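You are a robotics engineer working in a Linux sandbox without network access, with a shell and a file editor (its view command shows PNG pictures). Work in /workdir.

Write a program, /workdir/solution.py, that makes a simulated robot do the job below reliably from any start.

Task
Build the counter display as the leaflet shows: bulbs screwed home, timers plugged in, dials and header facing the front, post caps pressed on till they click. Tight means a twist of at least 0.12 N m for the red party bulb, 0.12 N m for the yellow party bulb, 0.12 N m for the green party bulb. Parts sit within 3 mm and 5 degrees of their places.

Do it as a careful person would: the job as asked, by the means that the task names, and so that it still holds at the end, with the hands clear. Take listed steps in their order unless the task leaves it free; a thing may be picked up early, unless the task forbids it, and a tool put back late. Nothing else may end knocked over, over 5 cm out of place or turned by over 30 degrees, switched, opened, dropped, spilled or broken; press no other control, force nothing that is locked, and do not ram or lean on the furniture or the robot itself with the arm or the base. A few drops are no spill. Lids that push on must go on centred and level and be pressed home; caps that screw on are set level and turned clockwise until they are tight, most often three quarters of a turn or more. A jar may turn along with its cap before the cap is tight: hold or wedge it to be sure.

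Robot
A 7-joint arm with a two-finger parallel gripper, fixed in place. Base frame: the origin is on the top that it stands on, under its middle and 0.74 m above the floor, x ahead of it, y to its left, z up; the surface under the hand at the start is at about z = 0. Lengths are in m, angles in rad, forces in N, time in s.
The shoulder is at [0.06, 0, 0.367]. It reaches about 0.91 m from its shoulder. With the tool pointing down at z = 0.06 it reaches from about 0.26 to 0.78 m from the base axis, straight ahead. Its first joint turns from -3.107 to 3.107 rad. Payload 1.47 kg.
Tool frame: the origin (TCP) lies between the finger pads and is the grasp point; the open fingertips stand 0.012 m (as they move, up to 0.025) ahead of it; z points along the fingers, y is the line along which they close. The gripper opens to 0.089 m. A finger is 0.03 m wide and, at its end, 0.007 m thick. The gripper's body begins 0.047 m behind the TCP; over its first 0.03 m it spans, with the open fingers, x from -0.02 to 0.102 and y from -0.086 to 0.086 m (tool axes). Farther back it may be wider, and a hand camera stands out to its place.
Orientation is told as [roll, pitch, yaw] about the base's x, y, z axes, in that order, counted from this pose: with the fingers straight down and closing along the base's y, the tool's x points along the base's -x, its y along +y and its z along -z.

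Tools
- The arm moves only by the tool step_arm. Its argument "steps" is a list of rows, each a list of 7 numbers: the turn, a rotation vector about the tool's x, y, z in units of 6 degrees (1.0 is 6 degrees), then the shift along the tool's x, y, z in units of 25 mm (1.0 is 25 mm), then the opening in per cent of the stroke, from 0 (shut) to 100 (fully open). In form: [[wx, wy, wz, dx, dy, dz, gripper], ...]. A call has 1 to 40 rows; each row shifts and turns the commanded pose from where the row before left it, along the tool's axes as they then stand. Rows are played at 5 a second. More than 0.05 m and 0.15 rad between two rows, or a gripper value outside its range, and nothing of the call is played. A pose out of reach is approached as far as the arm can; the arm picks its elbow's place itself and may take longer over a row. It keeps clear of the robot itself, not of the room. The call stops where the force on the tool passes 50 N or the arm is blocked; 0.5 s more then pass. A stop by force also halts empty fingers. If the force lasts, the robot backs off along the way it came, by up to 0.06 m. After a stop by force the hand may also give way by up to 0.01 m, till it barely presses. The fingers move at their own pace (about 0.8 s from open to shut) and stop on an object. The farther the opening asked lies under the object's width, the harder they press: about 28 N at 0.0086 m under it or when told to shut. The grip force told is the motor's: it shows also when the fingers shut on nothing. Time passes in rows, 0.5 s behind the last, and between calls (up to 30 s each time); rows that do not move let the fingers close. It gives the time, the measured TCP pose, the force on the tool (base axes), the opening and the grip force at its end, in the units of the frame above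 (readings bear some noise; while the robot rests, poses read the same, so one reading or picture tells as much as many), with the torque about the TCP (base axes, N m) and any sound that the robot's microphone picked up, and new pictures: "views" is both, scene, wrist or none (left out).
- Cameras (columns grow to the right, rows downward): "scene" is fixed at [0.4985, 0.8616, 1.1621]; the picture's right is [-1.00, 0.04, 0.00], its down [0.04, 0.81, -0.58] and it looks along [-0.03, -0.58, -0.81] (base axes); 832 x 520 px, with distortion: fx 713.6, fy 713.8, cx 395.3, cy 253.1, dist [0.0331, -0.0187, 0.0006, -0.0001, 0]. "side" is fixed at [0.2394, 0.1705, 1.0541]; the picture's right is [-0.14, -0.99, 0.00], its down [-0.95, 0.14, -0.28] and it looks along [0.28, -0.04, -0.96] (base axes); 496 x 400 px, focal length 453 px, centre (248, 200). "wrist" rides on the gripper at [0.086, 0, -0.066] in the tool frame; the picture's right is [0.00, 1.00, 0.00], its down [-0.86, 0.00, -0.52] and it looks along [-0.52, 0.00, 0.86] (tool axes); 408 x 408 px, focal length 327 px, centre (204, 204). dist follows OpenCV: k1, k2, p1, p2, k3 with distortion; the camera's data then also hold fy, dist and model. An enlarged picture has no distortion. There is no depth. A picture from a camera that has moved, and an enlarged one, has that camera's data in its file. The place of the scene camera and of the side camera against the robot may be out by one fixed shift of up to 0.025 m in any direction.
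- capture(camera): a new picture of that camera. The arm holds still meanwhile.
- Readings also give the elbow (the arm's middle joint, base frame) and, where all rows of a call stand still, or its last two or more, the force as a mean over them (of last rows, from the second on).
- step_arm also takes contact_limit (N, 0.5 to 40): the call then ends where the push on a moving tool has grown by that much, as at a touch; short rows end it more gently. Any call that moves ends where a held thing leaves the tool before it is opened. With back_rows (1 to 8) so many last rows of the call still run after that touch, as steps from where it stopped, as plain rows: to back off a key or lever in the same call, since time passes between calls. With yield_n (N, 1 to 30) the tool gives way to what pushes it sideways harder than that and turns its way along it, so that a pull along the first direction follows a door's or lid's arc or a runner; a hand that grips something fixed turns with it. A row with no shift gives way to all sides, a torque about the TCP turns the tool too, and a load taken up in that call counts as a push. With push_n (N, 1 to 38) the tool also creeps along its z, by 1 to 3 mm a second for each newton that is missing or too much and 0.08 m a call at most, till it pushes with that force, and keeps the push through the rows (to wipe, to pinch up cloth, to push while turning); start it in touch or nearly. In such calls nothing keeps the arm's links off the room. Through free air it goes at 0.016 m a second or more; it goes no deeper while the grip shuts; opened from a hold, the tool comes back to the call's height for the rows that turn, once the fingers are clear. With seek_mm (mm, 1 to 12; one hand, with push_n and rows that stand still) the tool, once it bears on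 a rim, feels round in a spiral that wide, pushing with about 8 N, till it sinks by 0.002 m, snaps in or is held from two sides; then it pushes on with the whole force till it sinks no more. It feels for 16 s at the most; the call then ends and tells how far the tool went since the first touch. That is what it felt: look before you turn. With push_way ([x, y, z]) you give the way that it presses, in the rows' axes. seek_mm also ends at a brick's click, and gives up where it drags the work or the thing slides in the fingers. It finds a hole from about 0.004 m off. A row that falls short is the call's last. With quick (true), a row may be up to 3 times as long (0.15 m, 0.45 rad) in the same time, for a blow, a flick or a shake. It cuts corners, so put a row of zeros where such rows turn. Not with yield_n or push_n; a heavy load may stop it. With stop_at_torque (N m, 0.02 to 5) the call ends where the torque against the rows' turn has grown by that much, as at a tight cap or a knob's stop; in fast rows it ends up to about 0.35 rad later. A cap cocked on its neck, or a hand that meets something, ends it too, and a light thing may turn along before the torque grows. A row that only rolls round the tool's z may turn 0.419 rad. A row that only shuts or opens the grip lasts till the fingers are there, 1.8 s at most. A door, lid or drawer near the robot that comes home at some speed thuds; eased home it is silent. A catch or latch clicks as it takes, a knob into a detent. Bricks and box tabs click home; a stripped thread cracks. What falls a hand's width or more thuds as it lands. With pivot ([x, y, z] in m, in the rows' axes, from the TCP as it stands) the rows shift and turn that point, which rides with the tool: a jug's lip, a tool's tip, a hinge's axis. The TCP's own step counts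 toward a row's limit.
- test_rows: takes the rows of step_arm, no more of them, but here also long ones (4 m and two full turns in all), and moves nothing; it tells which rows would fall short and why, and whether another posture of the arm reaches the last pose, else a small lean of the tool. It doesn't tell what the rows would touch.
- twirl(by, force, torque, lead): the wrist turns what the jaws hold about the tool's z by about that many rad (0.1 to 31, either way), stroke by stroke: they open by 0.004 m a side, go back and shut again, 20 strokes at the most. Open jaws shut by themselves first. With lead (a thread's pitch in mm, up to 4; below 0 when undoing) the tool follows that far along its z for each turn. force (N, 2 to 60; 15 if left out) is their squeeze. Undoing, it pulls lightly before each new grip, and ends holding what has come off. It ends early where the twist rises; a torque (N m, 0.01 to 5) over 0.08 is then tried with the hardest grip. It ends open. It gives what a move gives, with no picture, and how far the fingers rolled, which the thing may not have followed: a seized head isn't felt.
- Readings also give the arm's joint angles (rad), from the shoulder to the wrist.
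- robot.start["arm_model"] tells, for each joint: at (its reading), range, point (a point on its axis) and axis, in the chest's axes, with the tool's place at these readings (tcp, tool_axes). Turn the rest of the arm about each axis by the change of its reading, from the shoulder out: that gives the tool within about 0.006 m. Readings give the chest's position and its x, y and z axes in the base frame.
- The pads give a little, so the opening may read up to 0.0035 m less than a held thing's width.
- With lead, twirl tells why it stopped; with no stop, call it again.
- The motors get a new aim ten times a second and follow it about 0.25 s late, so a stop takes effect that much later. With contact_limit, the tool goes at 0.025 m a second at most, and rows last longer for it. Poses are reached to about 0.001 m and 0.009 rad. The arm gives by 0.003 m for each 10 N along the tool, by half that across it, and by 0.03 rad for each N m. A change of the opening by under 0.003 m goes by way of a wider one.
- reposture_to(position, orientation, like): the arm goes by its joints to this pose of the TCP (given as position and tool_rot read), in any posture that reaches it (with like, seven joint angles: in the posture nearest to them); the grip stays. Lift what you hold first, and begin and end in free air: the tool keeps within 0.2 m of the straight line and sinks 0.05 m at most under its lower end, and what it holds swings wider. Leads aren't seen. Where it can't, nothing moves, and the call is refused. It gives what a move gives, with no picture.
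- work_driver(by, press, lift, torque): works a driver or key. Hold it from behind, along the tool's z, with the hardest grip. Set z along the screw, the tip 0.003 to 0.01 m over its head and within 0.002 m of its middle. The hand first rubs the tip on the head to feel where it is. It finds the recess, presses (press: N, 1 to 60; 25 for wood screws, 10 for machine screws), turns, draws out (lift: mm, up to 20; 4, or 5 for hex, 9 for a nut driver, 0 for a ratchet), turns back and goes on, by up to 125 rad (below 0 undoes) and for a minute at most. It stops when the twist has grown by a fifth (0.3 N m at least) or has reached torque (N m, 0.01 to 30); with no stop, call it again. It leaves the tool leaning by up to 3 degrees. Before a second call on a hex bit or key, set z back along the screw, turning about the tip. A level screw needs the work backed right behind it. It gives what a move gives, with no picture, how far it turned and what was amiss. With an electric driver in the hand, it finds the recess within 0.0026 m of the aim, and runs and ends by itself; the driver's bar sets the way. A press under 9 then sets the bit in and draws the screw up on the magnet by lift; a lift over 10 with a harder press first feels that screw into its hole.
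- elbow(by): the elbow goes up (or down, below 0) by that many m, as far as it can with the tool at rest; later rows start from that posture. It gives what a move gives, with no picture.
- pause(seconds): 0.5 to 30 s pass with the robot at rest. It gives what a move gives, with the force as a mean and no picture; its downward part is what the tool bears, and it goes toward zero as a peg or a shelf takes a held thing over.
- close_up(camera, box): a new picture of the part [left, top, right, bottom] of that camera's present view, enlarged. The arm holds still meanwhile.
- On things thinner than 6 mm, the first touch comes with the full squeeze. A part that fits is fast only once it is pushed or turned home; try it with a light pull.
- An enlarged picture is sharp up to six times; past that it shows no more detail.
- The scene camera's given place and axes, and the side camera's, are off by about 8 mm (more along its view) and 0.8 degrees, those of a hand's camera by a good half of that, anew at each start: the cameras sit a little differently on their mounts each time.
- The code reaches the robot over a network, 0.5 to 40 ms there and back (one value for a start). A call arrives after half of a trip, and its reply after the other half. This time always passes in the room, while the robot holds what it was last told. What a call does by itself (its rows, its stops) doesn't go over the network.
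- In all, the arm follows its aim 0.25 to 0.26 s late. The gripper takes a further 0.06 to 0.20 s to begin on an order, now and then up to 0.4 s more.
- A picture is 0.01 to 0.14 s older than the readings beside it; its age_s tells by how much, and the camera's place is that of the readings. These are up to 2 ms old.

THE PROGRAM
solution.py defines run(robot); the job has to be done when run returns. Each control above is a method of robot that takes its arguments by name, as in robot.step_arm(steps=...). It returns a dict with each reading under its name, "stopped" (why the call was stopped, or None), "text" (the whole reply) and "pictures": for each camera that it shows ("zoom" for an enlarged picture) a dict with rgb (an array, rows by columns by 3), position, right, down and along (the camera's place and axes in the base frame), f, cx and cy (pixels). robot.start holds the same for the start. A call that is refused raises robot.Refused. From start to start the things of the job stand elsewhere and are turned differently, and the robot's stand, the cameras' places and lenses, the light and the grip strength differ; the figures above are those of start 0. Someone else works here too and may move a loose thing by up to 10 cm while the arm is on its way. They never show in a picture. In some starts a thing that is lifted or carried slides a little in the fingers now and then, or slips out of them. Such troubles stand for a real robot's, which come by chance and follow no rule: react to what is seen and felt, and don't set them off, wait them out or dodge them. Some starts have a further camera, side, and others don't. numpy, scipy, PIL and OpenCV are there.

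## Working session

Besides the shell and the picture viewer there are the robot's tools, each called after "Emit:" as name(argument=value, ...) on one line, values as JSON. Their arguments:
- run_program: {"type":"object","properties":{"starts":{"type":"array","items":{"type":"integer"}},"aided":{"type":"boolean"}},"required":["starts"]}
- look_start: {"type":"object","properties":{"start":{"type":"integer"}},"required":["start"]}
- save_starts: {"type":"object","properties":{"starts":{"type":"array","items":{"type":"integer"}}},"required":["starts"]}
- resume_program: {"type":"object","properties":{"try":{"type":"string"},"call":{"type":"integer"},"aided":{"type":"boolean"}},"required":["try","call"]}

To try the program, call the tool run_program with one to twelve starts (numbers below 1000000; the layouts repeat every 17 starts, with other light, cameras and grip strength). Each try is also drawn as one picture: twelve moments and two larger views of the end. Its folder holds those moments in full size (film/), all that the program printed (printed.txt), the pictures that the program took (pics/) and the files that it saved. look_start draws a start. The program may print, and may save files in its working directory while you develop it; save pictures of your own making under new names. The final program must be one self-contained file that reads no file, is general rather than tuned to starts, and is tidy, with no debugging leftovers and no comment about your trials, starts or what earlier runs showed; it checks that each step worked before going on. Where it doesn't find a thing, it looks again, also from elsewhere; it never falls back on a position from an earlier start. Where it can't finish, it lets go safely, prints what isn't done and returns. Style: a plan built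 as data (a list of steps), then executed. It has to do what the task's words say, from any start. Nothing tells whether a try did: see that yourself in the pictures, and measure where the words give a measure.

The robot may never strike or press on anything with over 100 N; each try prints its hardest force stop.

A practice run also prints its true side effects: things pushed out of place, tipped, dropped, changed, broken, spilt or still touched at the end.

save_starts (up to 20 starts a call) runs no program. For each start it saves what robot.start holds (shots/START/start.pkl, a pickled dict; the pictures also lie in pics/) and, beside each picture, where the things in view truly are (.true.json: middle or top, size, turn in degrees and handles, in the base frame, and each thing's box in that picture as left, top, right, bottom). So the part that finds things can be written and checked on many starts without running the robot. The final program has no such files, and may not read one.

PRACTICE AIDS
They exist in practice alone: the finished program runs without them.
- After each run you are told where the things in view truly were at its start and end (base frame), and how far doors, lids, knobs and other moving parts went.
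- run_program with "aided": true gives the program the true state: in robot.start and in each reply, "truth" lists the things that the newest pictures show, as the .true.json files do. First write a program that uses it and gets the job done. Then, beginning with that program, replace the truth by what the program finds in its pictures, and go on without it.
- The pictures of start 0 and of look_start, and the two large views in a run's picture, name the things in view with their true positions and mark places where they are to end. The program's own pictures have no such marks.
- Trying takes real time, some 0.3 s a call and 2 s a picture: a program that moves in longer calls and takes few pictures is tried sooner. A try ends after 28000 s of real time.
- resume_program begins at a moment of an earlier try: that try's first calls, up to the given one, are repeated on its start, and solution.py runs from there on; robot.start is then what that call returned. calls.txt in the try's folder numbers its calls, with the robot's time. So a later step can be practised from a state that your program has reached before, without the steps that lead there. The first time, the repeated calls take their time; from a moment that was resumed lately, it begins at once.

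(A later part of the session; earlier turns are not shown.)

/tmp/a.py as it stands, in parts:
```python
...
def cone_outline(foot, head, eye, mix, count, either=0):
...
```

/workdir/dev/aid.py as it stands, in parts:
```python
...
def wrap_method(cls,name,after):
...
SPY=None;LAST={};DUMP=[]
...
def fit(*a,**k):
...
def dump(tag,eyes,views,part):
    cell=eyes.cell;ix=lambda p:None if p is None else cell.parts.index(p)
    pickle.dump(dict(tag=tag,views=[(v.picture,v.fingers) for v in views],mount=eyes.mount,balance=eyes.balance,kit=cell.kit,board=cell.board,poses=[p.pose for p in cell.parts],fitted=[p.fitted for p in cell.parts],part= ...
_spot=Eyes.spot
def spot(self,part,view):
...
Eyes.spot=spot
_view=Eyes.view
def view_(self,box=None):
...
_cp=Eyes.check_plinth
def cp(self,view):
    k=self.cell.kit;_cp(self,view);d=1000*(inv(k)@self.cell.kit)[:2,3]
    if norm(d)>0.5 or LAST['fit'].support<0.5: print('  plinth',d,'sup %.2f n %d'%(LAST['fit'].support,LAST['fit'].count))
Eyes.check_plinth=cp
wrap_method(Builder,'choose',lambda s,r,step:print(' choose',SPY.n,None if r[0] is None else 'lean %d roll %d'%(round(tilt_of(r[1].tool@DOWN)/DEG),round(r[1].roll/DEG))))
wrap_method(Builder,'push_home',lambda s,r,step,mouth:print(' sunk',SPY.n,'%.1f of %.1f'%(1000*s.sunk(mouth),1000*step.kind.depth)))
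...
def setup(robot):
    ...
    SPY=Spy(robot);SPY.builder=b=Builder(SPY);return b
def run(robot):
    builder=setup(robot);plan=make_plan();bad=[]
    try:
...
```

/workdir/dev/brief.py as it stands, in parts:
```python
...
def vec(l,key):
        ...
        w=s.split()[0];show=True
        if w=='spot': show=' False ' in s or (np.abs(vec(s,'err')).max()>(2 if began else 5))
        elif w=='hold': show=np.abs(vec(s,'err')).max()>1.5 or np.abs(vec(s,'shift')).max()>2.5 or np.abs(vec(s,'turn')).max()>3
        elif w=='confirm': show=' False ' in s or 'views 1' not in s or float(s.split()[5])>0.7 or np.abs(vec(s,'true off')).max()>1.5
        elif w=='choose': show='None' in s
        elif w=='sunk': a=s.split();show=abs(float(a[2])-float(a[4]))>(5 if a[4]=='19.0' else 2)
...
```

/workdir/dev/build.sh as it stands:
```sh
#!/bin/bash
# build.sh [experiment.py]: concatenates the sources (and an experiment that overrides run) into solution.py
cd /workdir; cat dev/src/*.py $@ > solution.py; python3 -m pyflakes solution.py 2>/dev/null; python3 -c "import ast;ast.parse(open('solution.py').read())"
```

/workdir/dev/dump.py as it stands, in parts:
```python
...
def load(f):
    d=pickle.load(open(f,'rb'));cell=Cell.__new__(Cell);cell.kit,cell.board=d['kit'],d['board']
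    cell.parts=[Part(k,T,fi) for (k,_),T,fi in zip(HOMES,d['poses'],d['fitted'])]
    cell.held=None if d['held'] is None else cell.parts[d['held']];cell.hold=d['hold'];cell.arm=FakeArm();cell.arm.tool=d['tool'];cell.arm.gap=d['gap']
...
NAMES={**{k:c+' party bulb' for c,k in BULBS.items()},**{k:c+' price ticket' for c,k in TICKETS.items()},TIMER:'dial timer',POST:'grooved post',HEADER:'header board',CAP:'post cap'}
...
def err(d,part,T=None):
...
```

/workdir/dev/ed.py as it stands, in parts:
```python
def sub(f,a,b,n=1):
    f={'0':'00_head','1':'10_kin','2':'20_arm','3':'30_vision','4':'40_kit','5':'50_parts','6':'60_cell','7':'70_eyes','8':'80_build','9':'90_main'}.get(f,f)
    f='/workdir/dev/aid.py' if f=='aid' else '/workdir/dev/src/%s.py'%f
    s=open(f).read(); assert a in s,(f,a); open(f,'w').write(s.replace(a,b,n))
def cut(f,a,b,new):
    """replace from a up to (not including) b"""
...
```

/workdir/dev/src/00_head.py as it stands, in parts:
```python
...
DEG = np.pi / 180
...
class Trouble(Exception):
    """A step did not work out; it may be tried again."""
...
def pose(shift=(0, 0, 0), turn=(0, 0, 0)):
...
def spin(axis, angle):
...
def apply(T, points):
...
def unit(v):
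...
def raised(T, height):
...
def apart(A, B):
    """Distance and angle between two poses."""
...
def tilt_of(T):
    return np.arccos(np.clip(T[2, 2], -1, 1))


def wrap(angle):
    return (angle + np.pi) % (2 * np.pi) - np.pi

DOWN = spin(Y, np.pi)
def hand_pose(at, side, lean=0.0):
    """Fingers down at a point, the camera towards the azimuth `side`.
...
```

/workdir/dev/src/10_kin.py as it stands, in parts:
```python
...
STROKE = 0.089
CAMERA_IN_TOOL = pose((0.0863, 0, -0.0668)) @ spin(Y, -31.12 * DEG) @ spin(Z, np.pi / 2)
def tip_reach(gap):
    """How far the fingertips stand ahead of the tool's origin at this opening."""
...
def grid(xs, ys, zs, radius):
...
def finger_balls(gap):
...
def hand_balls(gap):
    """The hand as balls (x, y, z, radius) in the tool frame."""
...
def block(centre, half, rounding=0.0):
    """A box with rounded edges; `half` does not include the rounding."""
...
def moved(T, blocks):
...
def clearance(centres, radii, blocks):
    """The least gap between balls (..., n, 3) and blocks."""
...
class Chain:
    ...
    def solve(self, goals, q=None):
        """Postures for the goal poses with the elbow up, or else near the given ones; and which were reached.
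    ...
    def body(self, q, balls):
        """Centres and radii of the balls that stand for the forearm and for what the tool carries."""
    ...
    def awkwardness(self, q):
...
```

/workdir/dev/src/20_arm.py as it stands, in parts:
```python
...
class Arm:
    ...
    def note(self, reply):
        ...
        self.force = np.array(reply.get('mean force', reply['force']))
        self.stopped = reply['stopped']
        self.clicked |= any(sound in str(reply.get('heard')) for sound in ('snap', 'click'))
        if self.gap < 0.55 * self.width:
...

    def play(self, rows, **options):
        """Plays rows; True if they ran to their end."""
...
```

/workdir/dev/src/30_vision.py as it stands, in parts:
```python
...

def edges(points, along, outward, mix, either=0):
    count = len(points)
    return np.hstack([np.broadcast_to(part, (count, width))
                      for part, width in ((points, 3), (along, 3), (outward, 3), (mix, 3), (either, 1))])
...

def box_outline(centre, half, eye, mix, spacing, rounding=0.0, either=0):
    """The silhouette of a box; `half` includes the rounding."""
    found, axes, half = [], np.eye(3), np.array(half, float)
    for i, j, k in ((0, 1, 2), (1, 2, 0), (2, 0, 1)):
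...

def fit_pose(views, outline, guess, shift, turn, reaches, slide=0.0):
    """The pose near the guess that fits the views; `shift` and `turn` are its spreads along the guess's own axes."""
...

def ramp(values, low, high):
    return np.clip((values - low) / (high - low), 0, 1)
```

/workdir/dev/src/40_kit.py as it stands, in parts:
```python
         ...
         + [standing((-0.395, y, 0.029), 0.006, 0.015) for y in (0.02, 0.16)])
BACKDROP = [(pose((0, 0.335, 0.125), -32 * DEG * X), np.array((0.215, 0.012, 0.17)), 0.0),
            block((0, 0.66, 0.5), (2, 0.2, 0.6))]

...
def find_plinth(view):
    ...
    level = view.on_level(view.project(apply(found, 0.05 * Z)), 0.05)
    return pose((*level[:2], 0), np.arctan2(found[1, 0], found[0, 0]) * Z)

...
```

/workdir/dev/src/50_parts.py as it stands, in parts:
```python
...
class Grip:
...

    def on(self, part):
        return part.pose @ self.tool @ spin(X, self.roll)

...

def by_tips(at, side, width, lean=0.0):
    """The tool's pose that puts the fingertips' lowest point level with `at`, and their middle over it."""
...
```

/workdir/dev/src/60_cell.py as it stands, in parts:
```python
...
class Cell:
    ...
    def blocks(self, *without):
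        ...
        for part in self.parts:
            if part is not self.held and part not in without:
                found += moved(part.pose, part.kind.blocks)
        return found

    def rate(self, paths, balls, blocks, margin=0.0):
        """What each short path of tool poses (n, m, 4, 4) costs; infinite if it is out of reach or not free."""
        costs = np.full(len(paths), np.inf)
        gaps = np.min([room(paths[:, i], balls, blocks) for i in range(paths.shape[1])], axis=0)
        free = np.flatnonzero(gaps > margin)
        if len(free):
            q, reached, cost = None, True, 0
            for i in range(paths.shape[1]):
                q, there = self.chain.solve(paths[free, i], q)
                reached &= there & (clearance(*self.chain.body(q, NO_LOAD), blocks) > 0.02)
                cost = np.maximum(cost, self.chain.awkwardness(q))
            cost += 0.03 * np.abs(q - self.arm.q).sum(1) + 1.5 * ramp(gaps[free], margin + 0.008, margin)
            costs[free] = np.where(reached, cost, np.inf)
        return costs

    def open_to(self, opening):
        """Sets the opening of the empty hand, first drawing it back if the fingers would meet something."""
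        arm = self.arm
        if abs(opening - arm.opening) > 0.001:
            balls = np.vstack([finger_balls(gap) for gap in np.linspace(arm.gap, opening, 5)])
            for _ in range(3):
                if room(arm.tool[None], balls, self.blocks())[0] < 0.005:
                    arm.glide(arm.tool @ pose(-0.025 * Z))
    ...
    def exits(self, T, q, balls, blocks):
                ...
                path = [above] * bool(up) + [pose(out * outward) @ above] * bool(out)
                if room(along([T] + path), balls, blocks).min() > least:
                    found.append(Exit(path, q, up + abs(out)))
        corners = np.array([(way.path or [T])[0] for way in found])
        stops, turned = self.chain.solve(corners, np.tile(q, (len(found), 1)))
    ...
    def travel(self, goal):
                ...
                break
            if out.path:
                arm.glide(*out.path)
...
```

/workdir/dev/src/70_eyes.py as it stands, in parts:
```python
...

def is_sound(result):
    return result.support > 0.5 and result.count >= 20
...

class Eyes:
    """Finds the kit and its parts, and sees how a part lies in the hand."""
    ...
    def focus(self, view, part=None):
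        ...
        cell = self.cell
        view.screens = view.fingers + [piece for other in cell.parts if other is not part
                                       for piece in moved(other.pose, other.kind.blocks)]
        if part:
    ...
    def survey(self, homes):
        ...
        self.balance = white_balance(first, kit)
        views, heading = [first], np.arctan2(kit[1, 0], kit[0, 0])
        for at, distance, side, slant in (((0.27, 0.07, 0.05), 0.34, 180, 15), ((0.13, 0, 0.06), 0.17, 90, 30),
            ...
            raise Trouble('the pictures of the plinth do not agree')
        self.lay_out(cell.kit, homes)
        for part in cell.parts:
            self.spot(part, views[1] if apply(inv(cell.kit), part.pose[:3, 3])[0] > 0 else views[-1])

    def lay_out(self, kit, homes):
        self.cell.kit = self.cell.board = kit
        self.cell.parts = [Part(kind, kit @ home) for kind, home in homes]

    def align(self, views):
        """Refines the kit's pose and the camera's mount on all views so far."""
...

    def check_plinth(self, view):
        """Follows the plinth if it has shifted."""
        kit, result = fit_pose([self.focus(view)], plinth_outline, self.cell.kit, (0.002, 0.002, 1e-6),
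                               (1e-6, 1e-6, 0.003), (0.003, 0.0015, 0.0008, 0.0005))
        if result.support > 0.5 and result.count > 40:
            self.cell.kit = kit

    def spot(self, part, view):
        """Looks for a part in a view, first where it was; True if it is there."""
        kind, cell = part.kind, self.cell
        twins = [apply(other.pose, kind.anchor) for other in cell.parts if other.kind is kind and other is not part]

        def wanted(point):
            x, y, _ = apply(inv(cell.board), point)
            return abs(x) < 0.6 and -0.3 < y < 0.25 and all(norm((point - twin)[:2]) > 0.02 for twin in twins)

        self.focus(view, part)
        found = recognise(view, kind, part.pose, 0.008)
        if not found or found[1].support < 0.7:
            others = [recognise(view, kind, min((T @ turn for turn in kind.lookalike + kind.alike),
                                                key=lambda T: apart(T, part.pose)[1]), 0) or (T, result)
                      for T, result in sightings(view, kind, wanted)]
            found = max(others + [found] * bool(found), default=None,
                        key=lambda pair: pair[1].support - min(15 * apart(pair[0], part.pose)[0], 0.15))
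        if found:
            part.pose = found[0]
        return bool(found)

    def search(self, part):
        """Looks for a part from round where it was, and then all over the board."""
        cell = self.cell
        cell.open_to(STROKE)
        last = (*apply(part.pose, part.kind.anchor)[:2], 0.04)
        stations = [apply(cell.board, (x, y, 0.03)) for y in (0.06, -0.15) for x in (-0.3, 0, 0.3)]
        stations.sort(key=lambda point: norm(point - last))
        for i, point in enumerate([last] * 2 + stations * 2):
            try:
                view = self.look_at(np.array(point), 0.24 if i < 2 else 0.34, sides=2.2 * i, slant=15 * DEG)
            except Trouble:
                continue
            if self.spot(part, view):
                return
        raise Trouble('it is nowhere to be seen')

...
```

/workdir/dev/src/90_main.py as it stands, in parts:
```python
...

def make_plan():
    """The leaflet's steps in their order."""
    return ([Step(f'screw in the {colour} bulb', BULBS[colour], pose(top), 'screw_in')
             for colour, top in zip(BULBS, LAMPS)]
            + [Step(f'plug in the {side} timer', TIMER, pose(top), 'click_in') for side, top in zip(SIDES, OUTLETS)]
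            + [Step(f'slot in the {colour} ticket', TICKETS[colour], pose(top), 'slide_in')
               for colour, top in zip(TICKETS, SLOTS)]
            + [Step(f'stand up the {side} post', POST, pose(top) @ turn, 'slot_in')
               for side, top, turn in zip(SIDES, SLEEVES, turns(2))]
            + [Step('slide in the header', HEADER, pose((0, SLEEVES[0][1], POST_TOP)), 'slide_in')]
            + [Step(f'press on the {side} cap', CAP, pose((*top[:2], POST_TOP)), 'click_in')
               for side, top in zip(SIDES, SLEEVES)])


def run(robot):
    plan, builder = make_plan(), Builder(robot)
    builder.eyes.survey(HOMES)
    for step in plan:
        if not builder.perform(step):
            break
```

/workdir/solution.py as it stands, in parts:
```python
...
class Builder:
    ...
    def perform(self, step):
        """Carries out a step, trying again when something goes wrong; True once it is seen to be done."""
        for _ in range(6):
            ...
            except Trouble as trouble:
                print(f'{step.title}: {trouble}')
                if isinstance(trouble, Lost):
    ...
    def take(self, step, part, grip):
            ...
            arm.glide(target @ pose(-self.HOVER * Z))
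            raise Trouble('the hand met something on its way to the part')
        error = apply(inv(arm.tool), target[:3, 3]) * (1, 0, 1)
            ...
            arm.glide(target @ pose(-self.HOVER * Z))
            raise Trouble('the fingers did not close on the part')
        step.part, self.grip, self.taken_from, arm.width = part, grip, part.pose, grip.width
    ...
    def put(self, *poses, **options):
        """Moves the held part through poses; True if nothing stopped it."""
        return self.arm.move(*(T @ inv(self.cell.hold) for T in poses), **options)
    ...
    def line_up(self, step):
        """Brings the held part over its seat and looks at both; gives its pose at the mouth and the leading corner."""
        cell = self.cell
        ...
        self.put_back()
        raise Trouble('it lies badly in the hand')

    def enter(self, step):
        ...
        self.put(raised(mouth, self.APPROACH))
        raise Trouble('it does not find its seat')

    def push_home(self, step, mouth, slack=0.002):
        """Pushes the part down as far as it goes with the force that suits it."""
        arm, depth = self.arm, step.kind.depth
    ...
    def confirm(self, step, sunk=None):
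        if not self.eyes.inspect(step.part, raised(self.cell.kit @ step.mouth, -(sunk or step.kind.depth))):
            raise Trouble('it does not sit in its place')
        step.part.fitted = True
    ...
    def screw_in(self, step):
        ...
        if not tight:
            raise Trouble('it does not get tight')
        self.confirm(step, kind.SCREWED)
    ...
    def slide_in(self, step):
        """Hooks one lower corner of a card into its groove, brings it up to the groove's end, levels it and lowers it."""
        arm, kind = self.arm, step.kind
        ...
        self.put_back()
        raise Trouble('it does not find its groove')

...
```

```bash
cd /workdir && cp -r dev/src dev/src_v1 && cat > /tmp/e.py <<'E'
import sys; sys.path.insert(0,'/workdir/dev')
from ed import *
# ---- vision
sub('3','''def box_outline(''','''def cone_outline(foot, head, eye, mix, count, either=0):
    """The two flanks of a cone round the z axis, given by its height and radius at either end."""
    (z0, r0), (z1, r1) = foot, head
    slope = (r1 - r0) / (z1 - z0)
    share = (r0 + slope * (eye[2] - z0)) / max(norm(eye[:2]), 1e-6)
    if abs(share) >= 1:
        return NO_EDGES
    sides = [apply(spin(Z, np.arctan2(eye[1], eye[0]) + way * np.arccos(share)), X) for way in (-1, 1)]
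    return np.vstack([line(r0 * side + z0 * Z, r1 * side + z1 * Z, side - slope * Z, mix, count, either=either)
                      for side in sides])


def shifted(shape, by):
    return shape + np.r_[by, np.zeros(10)]


def box_outline(''')
sub('3','found, axes, half = [], np','found, axes, half = [NO_EDGES], np')
sub('3','''weaker.

def edges''','''weaker.
NO_EDGES = np.zeros((0, 13))


def edges''')
cut('3','def fit_pose(','def ramp(','''def fit_pose(views, outline, guess, shift, turn, reaches, slide=0.0, pivot=None):
    """The pose near the guess that fits the views; `shift` and `turn` are its spreads in the pivot's frame."""
    pivot = guess if pivot is None else pivot
    rest = inv(pivot) @ guess
    terms = [(view, outline, lambda values, seen=inv(view.pose) @ pivot: seen @ nudge(values) @ rest) for view in views]
    result = fit(terms, np.r_[np.broadcast_to(shift, 3), np.broadcast_to(turn, 3)], reaches, slide)
    return pivot @ nudge(result.values) @ rest, result


''')
sub('0','''def wrap(''','''def azimuth(v):
    return np.arctan2(v[1], v[0])


def wrap(''')
sub('0','''    return np.arccos(np.clip(T[2, 2], -1, 1))''','''    return np.arccos(np.clip(T[..., 2, 2], -1, 1))''')
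sub('3','np.arctan2(eye[1], eye[0])','azimuth(eye)')
sub('4','np.arctan2(found[1, 0], found[0, 0])','azimuth(found[:, 0])')
sub('4','''BACKDROP = [(pose((0, 0.335, 0.125), -32 * DEG * X), np.array((0.215, 0.012, 0.17)), 0.0),
            block((0, 0.66, 0.5), (2, 0.2, 0.6))]''','''# The leaflet, the wall, and room for whatever lies on the bench beyond the board's ends.
BACKDROP = [(pose((0, 0.335, 0.125), -32 * DEG * X), np.array((0.215, 0.012, 0.17)), 0.0),
            block((0, 0.66, 0.5), (2, 0.2, 0.6)), standing((0.67, 0.07, 0.06), 0.2, 0.2),
            standing((-0.68, 0.07, 0.08), 0.2, 0.2)]''')
# ---- parts
cut('5','def by_tips(','',r'''def pinches(at, sides, width, opening, leans, depths, cost=0.0, rolls=(0,), axes=np.eye(4)):
    """Grips with the camera to one of the `sides` and the fingertips one of the `depths` past a point."""
    return [Grip(pose(at) @ axes @ hand_pose((0, 0, 0), side, lean) @ pose((depth - tip_reach(width)) * Z),
                 width, opening, cost + 0.5 * rank + 12 * abs(roll), roll)
            for side in sides for lean in leans for rank, depth in enumerate(depths) for roll in rolls]


class Kind:
    """What the parts of one kind share.

    anchor: the middle of its bulk.
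    blocks, balls: the part as an obstacle and as a load.
    alike: the turns that leave it the same; lookalike: those that leave only its silhouette the same.
    tumbles: the turns, in degrees, that bring it into its ways of lying, grouped by how far these are from upright.
    play: how far it may rise, tilt about its own x and y, and turn, where it stands.
    wobble: how far it may tilt and turn in its seat if it is not home.
    rolls: how far it may have rolled from one pad towards the other.
    probe: how far it goes into its seat with hardly any force.
    depth, push: how far the hand takes it in, and with what force; sunk: how far it is in when it is home.
    top, press: where and how hard the fingertips press it home.
    """
    alike = lookalike = turns(1)
    wobble = (0.04, 0.04, 0.03)
    corners = rolls = (0,)
    probe = 0.007
    blur = 0.008
    push, press = 5, 12
    clicks = False

    def __init__(self, colour=None):
        self.colour = colour
        self.rests = [(stage, self.resting(turn)) for stage, group in enumerate(self.tumbles) for turn in group]

    @property
    def sunk(self):
        return self.depth

    def resting(self, turn):
        """Its pose, turned like this, on a level surface and with its anchor over the origin."""
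        T = pose(turn=np.multiply(turn, DEG)) @ pose(-self.anchor)
        return raised(T, max(np.abs(B[2, :3]) @ half + rounding - B[2, 3] for B, half, rounding in moved(T, self.blocks)))

    def stage_of(self, T):
        return max((rest[2, :3] @ (T @ turn)[2, :3], stage) for stage, rest in self.rests for turn in self.alike)[1]

    def marks(self, rgb, scale):
        """A picture that peaks where such a part shows; `scale` is in pixels a metre."""
        return cv2.GaussianBlur(self.colour.paint(rgb), (0, 0), self.blur * scale)

    def faces_right(self, view, T):
        return True

    def entering(self, corner, inset, height):
        """Its pose as it comes to its seat, in the frame of the seat's mouth."""
        return pose(height * Z)


class Card(Kind):
    """A flat part that goes into its seat with one lower corner first.  The hand camera sees it edge on."""
    wobble = (0.003, 0.08, 0.01)
    corners = (-1, 1)
    tumbles = [[(0, 0, 0)], [(90, 0, 0), (-90, 0, 0)]]

    def entering(self, corner, inset, height, slope=1.0):
        tip = corner * self.HALF * X
        return pose(tip + (-corner * inset, 0, height), corner * slope * self.SLOPE * Y) @ pose(-tip)


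class Bulb(Kind):
    anchor, RADIUS = 0.0563 * Z, 0.0222
    blocks = [block(anchor, (0, 0, 0), RADIUS), block((0, 0, 0.02), (0, 0, 0.013), 0.007)]
    balls = np.array([(*anchor, RADIUS), (0, 0, 0.007, 0.007), (0, 0, 0.024, 0.01)])
    alike = turns(12)
    tumbles = [[(0, 0, 0)], [(73, 0, 0)]]
    play = (0.001, 0.04, 0.04, 1e-6)
    rolls = both_ways(0, 4, 8, 12)
    depth, sunk = 0.0115, 0.0202
    grips = pinches(anchor, [0], 0.045, 0.060, np.arange(-45, 16, 15) * DEG, (0.020, 0.014, 0.009))

    def outline(self, eye):
        stem = np.vstack([cone_outline((0.004, 0.0069), (0.021, 0.0069), eye, BRIGHT, 8, either=1),
                          cone_outline((0.023, 0.0083), (0.029, 0.0103), eye, BRIGHT, 5, either=1),
                          near_side(ring(0.0035 * Z, 0.0065, BRIGHT, 24, either=1), eye),
                          near_side(ring(0.023 * Z, 0.008, BRIGHT, 24), eye)])
        aside = norm(np.cross(unit(stem[:, :3] - eye), self.anchor - eye), axis=1)
        return np.vstack([ball_outline(self.anchor, self.RADIUS, eye, self.colour.mix, 48),
                          stem[aside > self.RADIUS + 0.001]])


class Timer(Kind):
    anchor, top, DIAL, FACE = 0.035 * Z, 0.0555 * Z, np.array((0, -0.018, 0.0555)), 0.0512
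    HALF = np.array((0.0259, 0.0439, 0.0163))
    blocks = [block(anchor, HALF - 0.005, 0.005), block(DIAL - 0.004 * Z, (0.018, 0.018, 0), 0.004),
              block(0.011 * Z, (0.0095, 0, 0.0085), 0.0025)]
    balls = np.array(grid((-0.009, 0.009), (-0.027, -0.009, 0.009, 0.027), (0.037,), 0.018)
                     + grid((-0.0095, 0.0095), (0,), (0.003, 0.011), 0.003))
    tumbles = [[(0, 0, 0), (23, 0, 0), (-23, 0, 0)], [(90, 0, 0), (-90, 0, 0), (0, 49, 0), (0, -49, 0)],
               [(0, 90, 0), (0, -90, 0), (180, 0, 0)]]
    play = (0.003, 0.2, 0.2, 0.2)
    blur = 0.014
    depth, push, press, clicks = 0.019, 20, 38, True
    grips = (sum((pinches((0, y, 0.035), both_ways(90), 0.052, 0.066, np.arange(-135, 136, 15) * DEG, (0.011, 0.005, 0),
                          20 * abs(y)) for y in (0, -0.012, 0.012, -0.024, 0.024)), [])
             + pinches(anchor, both_ways(90), 0.052, 0.076, both_ways(0, 15, 30), (0.008, 0), rolls=both_ways(12, 24))
             + pinches((0, 0.024, 0.035), (0, np.pi), 0.0326, 0.050, both_ways(30, 45, 60), (0.004, -0.002),
                       axes=spin(X, -np.pi / 2)))

    def marks(self, rgb, scale):
        white = ramp(rgb.min(-1) / np.median(rgb.max(-1)), 1.0, 1.35)
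        return cv2.GaussianBlur(white, (0, 0), self.blur * scale)

    def outline(self, eye):
        rim = ring(self.DIAL, 0.022, -BRIGHT, 40)
        details = [skyline(rim, eye) if eye[2] > self.DIAL[2] else near_side(rim, eye)]
        if eye[2] > self.DIAL[2]:
            details += [near_side(ring((*self.DIAL[:2], self.FACE), 0.022, -BRIGHT, 40), eye)]
            details += [ring((x, 0.023, self.FACE), 0.0025, -BRIGHT, 8) for x in (-0.0096, 0.0096)]
        details += [shifted(cone_outline((0.002, 0.0023), (0.018, 0.0023), eye - at, BRIGHT, 5, either=1), at)
                    for at in (-0.0095 * X, 0.0095 * X)]
        details = np.vstack(details)
        return np.vstack([box_outline(self.anchor, self.HALF, eye, BRIGHT, 0.007, 0.006, either=1),
                          details[~screened(eye, details[:, :3], [block(self.anchor, self.HALF - 0.001)])]])


class Ticket(Card):
    HALF, SLOPE, HOOK = 0.025, 14 * DEG, 0.004
    anchor, top = 0.018 * Z, 0.036 * Z
    blocks = [block(anchor, (HALF, 0.0015, 0.018))]
    balls = np.array(grid(np.linspace(-0.022, 0.022, 7), (0,), (0.003, 0.018, 0.033), 0.003))
    blur = 0.014
    lookalike = turns(2)
    play = (1e-4, 0.04, 1e-4, 0.04)
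    depth = 0.0092
    grips = pinches(0.027 * Z, (0, np.pi), 0.003, 0.014, both_ways(0, 12, 24, 32, 40), (0.010, 0.006, 0.003, 0))

    def outline(self, eye):
        return box_outline(self.anchor, (self.HALF, 0.0015, 0.018), eye, self.colour.mix, 0.003)


class Post(Kind):
    LENGTH = 0.177
    anchor, top = LENGTH / 2 * Z, LENGTH * Z
    blocks = [block(anchor, (0.008, 0.008, LENGTH / 2))]
    balls = np.array(grid((0,), (0,), np.linspace(0.009, LENGTH - 0.009, 12), 0.01))
    lookalike = turns(4)
    tumbles = [[(0, 0, 0)], [(90, 0, 0), (-90, 0, 0), (0, 90, 0), (0, -90, 0)]]
    play = (1e-4, 0.006, 0.006, 0.03)
    probe, depth = 0.018, 0.035
    grips = (pinches(top - 0.015 * Z, np.arange(4) * 90 * DEG, 0.016, 0.036, both_ways(0, 12, 24), (0.022,))
             + pinches(top - 0.03 * Z, np.arange(4) * 90 * DEG, 0.016, 0.036, both_ways(45, 60), (-0.002, -0.006), 1))

    def marks(self, rgb, scale):
        return np.zeros(rgb.shape[:2], np.float32)

    def outline(self, eye):
        top = self.top
        shape = [box_outline(self.anchor, (0.008, 0.008, self.LENGTH / 2), eye, BRIGHT, 0.006, either=1),
                 line(top - 0.008 * (X + Y), top - 0.008 * (X - Y), -X, BRIGHT, 6, either=1),
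                 line(top - 0.004 * Y, top + 0.004 * Y, X, BRIGHT, 6)]
        for side in (-Y, Y):
            shape += [line(top + 0.008 * (side - X), top + 0.008 * (side + X), side, BRIGHT, 6, either=1),
                      line(top + 0.005 * side, top + 0.005 * side + 0.008 * X, -side, BRIGHT, 4, 0.2)]
            if eye[0] > 0.02:
                lip = 0.008 * X + 0.002 * side
                shape.append(line(lip + 0.04 * Z, lip + 0.165 * Z, side, -BRIGHT, 12))
        return np.vstack(shape)


class Header(Card):
    HALF, HEIGHT, SLOPE, HOOK = 0.119, 0.130, 5 * DEG, 0.007
    anchor, top = HEIGHT / 2 * Z, HEIGHT * Z
    blocks = [block(anchor, (HALF, 0.0015, HEIGHT / 2))]
    balls = np.array(grid(np.linspace(-0.114, 0.114, 13), (0,), np.linspace(0.005, 0.125, 6), 0.005))
    lookalike = [spin(X, lean * DEG) @ turn for turn in turns(2) for lean in (0, -3, 3)]
    blur = 0.04
    play = (1e-4, 0.03, 1e-4, 0.02)
    depth, push = 0.142, 8
    grips = sum((pinches((x, 0, 0.122), (0, np.pi), 0.003, 0.026, both_ways(0, 15, 30, 42), (0.0245,), 50 * abs(x),
                         both_ways(0, 3, 6, 9)) for x in (0, -0.015, 0.015)), [])

    def outline(self, eye):
        printed = eye[1] < -0.02
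        sides = box_outline(self.anchor, (self.HALF, 0.0015, self.HEIGHT / 2), eye,
                            self.colour.mix if printed else BRIGHT, 0.008, either=not printed)
        top = [line((-self.HALF, y, self.HEIGHT), (self.HALF, y, self.HEIGHT), np.sign(y) * Y, BRIGHT, 20, 0.02, 1)
               for y in (-0.0015, 0.0015)]
        return np.vstack([sides[sides[:, 2] < self.HEIGHT - 0.001], *top])

    def faces_right(self, view, T):
        """Whether the face in view is blue just where the printed one should be."""
        side = apply(inv(T), view.pose[:3, 3])[1]
        spots = apply(T, self.balls[self.balls[:, 2] > 0.04, :3])
        spots = spots[view.sees(spots)]
        if abs(side) < 0.04 or len(spots) < 10:
            return True
        return (view.look_up(self.colour.paint(view.rgb), spots).mean() > 0.25) == (side < 0)


class Cap(Kind):
    anchor, top = 0.009 * Z, 0.018 * Z
    blocks = [block(anchor, (0.0115, 0.0115, 0.009))]
    balls = np.array(grid((-0.004, 0.004), (-0.004, 0.004), (0.009,), 0.009))
    alike = turns(4)
    tumbles = [[(0, 0, 0)], [(90, 0, 0)], [(180, 0, 0)]]
    play = (1e-4, 1e-4, 1e-4, 0.2)
    depth, push, press, clicks = 0.009, 12, 20, True
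    grips = pinches(anchor, [0], 0.023, 0.040, np.arange(-135, 136, 15) * DEG, (0.005, 0.001, -0.003, -0.007))

    def outline(self, eye):
        mouth = frame((0, 0, 0), 0.0083, 0.0083, -BRIGHT, 5) if eye[2] < -0.02 else NO_EDGES
        return np.vstack([box_outline(self.anchor, (0.0113, 0.0113, 0.0092), eye, self.colour.mix, 0.0025, 0.0012),
                          mouth])


@dataclass(eq=False)
class Part:
    """A part, where it was last believed to be in the base frame, and whether it is known to be there."""
    kind: Kind
    pose: np.ndarray
    seen: bool = True
    fitted: bool = False

    @property
    def place(self):
        return apply(self.pose, self.kind.anchor)


''')
sub('5','''    def on(self, part):
        return part.pose @ self.tool''','''    def on(self, T):
        return T @ self.tool''')
# ---- cell
sub('6','''            if part is not self.held and part not in without:
                found += moved(part.pose, part.kind.blocks)
        return found
''','''            if part.seen and part is not self.held and part not in without:
                found += moved(part.pose, part.kind.blocks)
        return found

    def level(self, point):
        """The height of the surface under a point."""
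        for (B, half, _) in moved(self.kit, PLINTH[-1:]) + moved(self.board, BOARD[:1]):
            if (np.abs(apply(inv(B), point)) < half)[:2].all():
                return B[2, 3] + half[2]
        return 0.0

    def free_spots(self, part, count=3):
        """Places on the board, some way apart, with the most room round them."""
        spots = apply(self.board, np.array(grid(np.arange(-0.36, 0.37, 0.02), np.arange(-0.04, 0.19, 0.02), [0.02], 0))[:, :3])
        gaps = clearance(spots[:, None], 0, [(B, half, rounding) for B, half, rounding in self.blocks(part)
                                             if B[2, 3] > BOARD_TOP])
        found = []
        for _ in range(count):
            found.append((*spots[gaps.argmax(), :2], BOARD_TOP))
            gaps[norm(spots - found[-1], axis=1) < 0.1] = -1
        return found

    def move_kit(self, kit):
        """Notes the plinth's new pose; what is fitted to it goes along."""
        for part in self.parts:
            if part.fitted:
                part.pose = kit @ inv(self.kit) @ part.pose
        self.kit = kit
''')
cut('6','    def rate(','    def open_to(','''    def rate(self, paths, balls, blocks, margin=0.0):
        """What each short path of tool poses (n, m, 4, 4) costs; infinite if it is out of reach or not free."""
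        costs, gaps = np.full(len(paths), np.inf), np.ones(len(paths))
        free = np.flatnonzero(tilt_of(paths[:, 0] @ DOWN) < 65 * DEG)
        for i in range(paths.shape[1]):
            gaps[free] = np.minimum(gaps[free], room(paths[free, i], balls, blocks))
            free = free[gaps[free] > margin]
        if len(free):
            q, reached, cost = None, True, 0
            for i in range(paths.shape[1]):
                q, there = self.chain.solve(paths[free, i], q)
                reached &= there & (clearance(*self.chain.body(q, NO_LOAD), blocks) > 0.01)
                cost = np.maximum(cost, self.chain.awkwardness(q))
            cost += 0.03 * np.abs(q - self.arm.q).sum(1) + 2 * ramp(gaps[free], margin + 0.008, margin) ** 2
            costs[free] = np.where(reached, cost, np.inf)
        return costs

''')
sub('6','''                if room(along([T] + path), balls, blocks).min() > least:
                    found.append(Exit(path, q, up + abs(out)))
''','''                gaps = room(along([T] + path), balls, blocks)
                if gaps.min() > least and gaps[-1] > 0.03:
                    found.append(Exit(path, q, up + abs(out)))
        if not found:
            return []
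''')
cut('6','        for _ in range(3):\n            pairs','            if out.path:','''        for attempt in range(3 * bool(entries)):
            pairs = sorted(itertools.product(self.exits(arm.tool, arm.q, balls, blocks), entries),
                           key=lambda pair: sum(way.length + 0.1 * bool(way.path) for way in pair))
            out, entry = next(((out, entry) for out, entry in pairs[:40] + pairs[40::len(pairs) // 100 + 1]
                               if self.is_free(out.q, entry.q, balls, blocks)), (None, None))
            if out is None:
                if attempt:
                    break
                arm.move(raised(arm.tool @ pose(-0.04 * Z), 0.02), pace=0.005, contact_limit=8)
                continue
''')
E
python3 /tmp/e.py && sed -n '/def travel/,/no free way/p' dev/src/60_cell.py
```

```text
    def travel(self, goal):
        """Brings the tool to a pose: straight into the open, a sweep of the joints, and straight in again."""
        arm, balls, blocks = self.arm, self.arm.balls(), self.blocks()
        q, reached = self.chain.solve(goal[None])
        entries = self.exits(goal, q[0], balls, blocks) if reached[0] else []
        for attempt in range(3 * bool(entries)):
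            pairs = sorted(itertools.product(self.exits(arm.tool, arm.q, balls, blocks), entries),
                           key=lambda pair: sum(way.length + 0.1 * bool(way.path) for way in pair))
            out, entry = next(((out, entry) for out, entry in pairs[:40] + pairs[40::len(pairs) // 100 + 1]
                               if self.is_free(out.q, entry.q, balls, blocks)), (None, None))
            if out is None:
                if attempt:
                    break
                arm.move(raised(arm.tool @ pose(-0.04 * Z), 0.02), pace=0.005, contact_limit=8)
                continue
            if out.path:
                arm.glide(*out.path)
                if not self.is_free(arm.q, entry.q, balls, blocks):
                    continue
            for leg in self.legs(arm.q, entry.q):
                arm.reposture(leg)
            if entry.path:
                arm.glide(*entry.path[-2::-1], goal)
            return
        raise Trouble('there is no free way')
```

```bash
cd /workdir && cat > /tmp/e.py <<'E'
import sys; sys.path.insert(0,'/workdir/dev')
from ed import *
cut('7','def is_sound(','class Eyes:',r'''def is_sound(result, support=0.5):
    return result.support > support and result.count >= 20


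def settle(views, kind, guess, slide, loose=False):
    """The pose of a part that lies near the guess, and the fit.  Unless `loose`, it keeps to its way of lying."""
    pivot, play = guess @ pose(kind.anchor), kind.play
    if loose or tilt_of(guess) > 0.3:
        pivot, play = pose(pivot[:3, 3]), (0.008, 0.2, 0.2, 0.2) if loose else (0.002, 0.08, 0.08, 0.2)
    return fit_pose(views, kind.outline, guess, (0.01, 0.01, play[0]), play[1:],
                    (0.003, 0.002, 0.0012, 0.0007, 0.0005), slide, pivot)


def recognise(view, kind, guess, slide):
    """Like settle, but it also tries the part turned round, and gives None if the part is not there."""
    best, least = None, 0
    for turn in kind.lookalike:
        found, result = settle([view], kind, guess @ turn, slide)
        if is_sound(result) and result.merit > least and kind.faces_right(view, found):
            best, least = (found, result), 1.15 * result.merit
    return best


def likeness(view, kind, T, reach):
    """A quick measure of how well the part shows within reach of T, and the pixel that its anchor then has."""
    seen = inv(view.pose) @ T
    anchor = apply(seen, kind.anchor)
    shape = kind.outline(inv(seen)[:3, 3])[::2]
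    shape = shape[view.sees(apply(T, shape[:, :3]))]
    if len(shape) < 10:
        return -1, view.pixels(anchor)
    shift, score = best_shift(view, shape, *edge_pixels(view, shape, seen), reach * view.focal[0] / anchor[2], 8)
    return score * len(shape) ** 0.3, view.pixels(anchor) + shift


def peaks(view, kind):
    """The pixels where parts of this kind may show, the likeliest first."""
    scale = view.focal[0] / norm(view.on_level(view.centre, 0.04) - view.pose[:3, 3])
    marks = kind.marks(view.rgb, scale)
    size = 2 * int(1.5 * kind.blur * scale) + 1
    rows, columns = np.nonzero((marks == cv2.dilate(marks, np.ones((size, size)))) & (marks > 0.03))
    found = []
    for pixel in np.c_[columns, rows][np.argsort(-marks[rows, columns])][:300]:
        if all(norm(pixel - other) > size / 2 for other in found):
            found.append(pixel)
    return found


def ways_of_lying(view, kind, pixel, level, count=6):
    """The poses, all unlike each other, that go best with a part that shows at this pixel."""
    def placed(T, where):
        anchor = apply(T, kind.anchor)
        return pose(view.on_level(where, anchor[2]) - anchor) @ T

    rated = []
    for _, rest in kind.rests:
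        for turn in turns(24)[:24 // len(kind.alike) if abs(rest[2, 2]) > 0.99 else 24]:
            T = raised(turn @ rest, level)
            score, where = likeness(view, kind, placed(T, pixel), 2 * kind.blur)
            rated.append((score, placed(T, where)))
    found = []
    for _, T in sorted(rated, key=lambda pair: -pair[0]):
        if len(found) < count and all(apart(T, other)[1] > 20 * DEG for other in found):
            found.append(T)
    return found


''')
cut('7','''        self.lay_out(cell.kit, homes)
        for part in cell.parts:''','    def lay_out(','''        self.lay_out(cell.kit, homes)
        overviews = [views[1] if apply(inv(cell.kit), part.place)[0] > 0 else views[-1] for part in cell.parts]
        for part, view in zip(cell.parts, overviews):
            self.track(part, view)
        for part, view in zip(cell.parts, overviews):
            if not part.seen:
                self.search(part, view)

''')
sub('7','np.arctan2(kit[1, 0], kit[0, 0])','azimuth(kit[:, 0])')
sub('7','for other in cell.parts if other is not part\n','for other in cell.parts if other.seen and other is not part\n')
cut('7','    def check_plinth(','',r'''    def check_plinth(self, view):
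        """Follows the plinth if it has shifted a little; False if it is not where it was."""
        kit, result = fit_pose([self.focus(view)], plinth_outline, self.cell.kit, (0.002, 0.002, 1e-6),
                               (1e-6, 1e-6, 0.003), (0.003, 0.0015, 0.0008, 0.0005))
        if result.support > 0.5 and result.count > 40:
            self.cell.move_kit(kit)
        return result.support > 0.5 or result.count < 40 * result.support

    def refind_plinth(self):
        cell = self.cell
        for side in np.arange(3) * 120 * DEG:
            view = self.look_at(apply(cell.kit, 0.05 * Z), 0.4, side, 10 * DEG, margin=0.06)
            kit = find_plinth(self.focus(view))
            if kit is not None:
                return cell.move_kit(fit_pose([view], plinth_outline, kit, (0.005, 0.005, 1e-6), (1e-6, 1e-6, 0.02),
                                              (0.003, 0.002, 0.001, 0.0006))[0])
        raise Trouble('the plinth is not to be seen')

    def track(self, part, view):
        """Whether a view shows the part about where it was; its pose is then brought up to date."""
        found = recognise(self.focus(view, part), part.kind, part.pose, 0.008)
        part.seen = bool(found) and is_sound(found[1], 0.65)
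        if part.seen:
            part.pose = found[0]
        return part.seen

    def sightings(self, part, view):
        """Poses, with their fits, in which a part shows in places that no known thing takes up."""
        kind, cell = part.kind, self.cell
        twins = [other.place for other in cell.parts if other.kind is kind and other.seen and other is not part]

        def is_open(point):
            x, y, _ = apply(inv(cell.board), point)
            return abs(x) < 0.65 and -0.35 < y < 0.26 and all(norm((point - twin)[:2]) > 0.02 for twin in twins)

        spots = [(pixel, view.on_level(pixel, 0.04)) for pixel in peaks(self.focus(view, part), kind)]
        spots = [(pixel, point) for pixel, point in spots if is_open(point) and view.sees(point[None])[0]]
        for pixel, point in spots[:4]:
            fits = [settle([view], kind, T, 0.004) for T in ways_of_lying(view, kind, pixel, cell.level(point))]
            yield sorted((pair for pair in fits if is_open(apply(pair[0], kind.anchor))), key=lambda pair: -pair[1].merit)

    def study(self, part, guesses):
        """Settles from two sides how a part lies, given the likely poses; False if none of them fits."""
        kind, part.pose = part.kind, guesses[0]
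        part.seen, side = True, azimuth(part.pose[:, 2]) + 40 * DEG
        views = [self.focus(self.look_at(part.place, 0.18 + kind.anchor[2], side + turn, 35 * DEG, part), part)
                 for turn in (0, np.pi)]
        guesses = guesses + [part.pose @ turn for turn in kind.lookalike[1:]]
        for view in views:
            guesses += ways_of_lying(view, kind, view.project(part.place), self.cell.level(part.place), 4)
        fits = [settle(views, kind, T, 0.006, loose=True) for T in guesses]
        found, result = max(fits, key=lambda pair: pair[1].merit * all(kind.faces_right(view, pair[0]) for view in views))
        part.seen = is_sound(result, 0.55)
        if part.seen:
            part.pose = found
        return part.seen

    def spot(self, part, view):
        """Looks for a part all over a view, and from nearer by unless it plainly stands upright; True if it is found."""
        found = []
        for fits in self.sightings(part, view):
            if fits and is_sound(fits[0][1], 0.45):
                T, result = fits[0]
                if result.support > 0.8 and tilt_of(T) < 0.1 and len(part.kind.lookalike) == 1:
                    part.pose, part.seen = T, True
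                    return True
                found.append(fits)
        found.sort(key=lambda fits: -fits[0][1].support)
        return any(self.study(part, [T for T, _ in fits[:4]]) for fits in found[:2])

    def search(self, part, view=None):
        """Looks for a part: in the given view, from round where it was, and then all over the board."""
        cell, last, part.seen = self.cell, part.pose, False
        near = np.r_[part.place[:2], 0.04]
        stations = sorted((apply(cell.board, (x, y, 0.03)) for y in (0.1, -0.15) for x in (-0.35, 0, 0.35)),
                          key=lambda point: norm(point - near))
        for i, point in enumerate([None] * bool(view) + [near] * 2 + stations):
            try:
                if point is not None:
                    cell.open_to(STROKE)
                    view = self.look_at(point, 0.26 if point is near else 0.36, 2.2 * i, 25 * DEG)
                if self.track(part, view) or self.spot(part, view):
                    return
            except Trouble:
                part.seen = False
            part.pose = last

    def review(self, point):
        """Looks whether the loose parts round a point are still where they were."""
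        self.cell.open_to(STROKE)
        view = self.look_at(point, 0.3)
        near = [part for part in self.cell.parts if not part.fitted and norm(part.place - point) < 0.13]
        for part in [part for part in near if not self.track(part, view)]:
            self.search(part, view)

    def check_hold(self, view):
        """Measures how the part lies between the pads, where it can slide and turn."""
        cell, part = self.cell, self.cell.held
        kind, seen = part.kind, inv(CAMERA_IN_TOOL @ self.mount)
        free = (0.003, 0.0002, 0.003, 0.001 + 0.2 * max(kind.rolls), 0.05, 0.001)

        def measure(views, hold, reaches, slide=0.0):
            result = fit([(self.focus(each, part), kind.outline, lambda values: seen @ nudge(values) @ hold)
                          for each in views], free, reaches, slide)
            return nudge(result.values) @ hold, result

        hold, result = measure([view], cell.hold, (0.0012, 0.0012, 0.0007))
        if result.support < 0.75:
            trials = [pose(turn=(roll, swing, 0)) @ cell.hold for roll in kind.rolls for swing in np.arange(-24, 25, 3) * DEG]
            trials.sort(key=lambda trial: -likeness(view, kind, self.arm.tool @ trial, 0.006)[0])
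            fits = [measure([view], trial, (0.002, 0.0012, 0.0007), 0.006) for trial in trials[:6]] + [(hold, result)]
            hold, result = max(fits, key=lambda pair: pair[1].merit * (1 - 0.5 * apart(pair[0], cell.hold)[1]))
        if is_sound(result):
            points = apply(self.arm.tool @ hold, kind.outline(apply(inv(hold), CAMERA_IN_TOOL[:3, 3]))[:, :3])
            points = points[view.sees(points)]
            rows = view.project(points)[:, 1]
            views = [view, self.view(view.box_around(points[rows < rows.min() + 60], 12))]
            cell.carry(part, measure(views, hold, (0.001, 0.0006, 0.0004))[0])

    def shows_home(self, part, goal, views):
        """Whether the views show a part at its goal, to within 3 mm and 5 degrees."""
        kind = part.kind
        goal = min((goal @ turn for turn in kind.alike), key=lambda T: apart(T, part.pose)[1])
        found, result = fit_pose([self.focus(view, part) for view in views], kind.outline, goal, (0.0001, 0.0001, 0.006),
                                 kind.wobble, (0.004, 0.003, 0.002, 0.0012, 0.0007, 0.0005))
        part.seen = is_sound(result) and all(kind.faces_right(view, found) for view in views)
        if part.seen:
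            part.pose = found
        return part.seen and misplacement(kind, found, goal) < 1

    def inspect(self, part, goal):
        """Looks, from several sides if need be, whether a part is at its goal."""
        kind, views = part.kind, []
        front = azimuth(self.cell.kit[:, 1]) + np.array((0, np.pi))
        for turn in (0, 0.7, -0.7):
            sides = front + turn if turn or isinstance(kind, Card) else None
            distance = 0.13 + 2 * kind.anchor[2] * (1 + abs(turn))
            part.seen = True
            views.append(self.look_at(apply(goal, kind.anchor), distance, sides, 45 * DEG, part))
            self.check_plinth(views[-1])
            if self.shows_home(part, goal, views):
                return True
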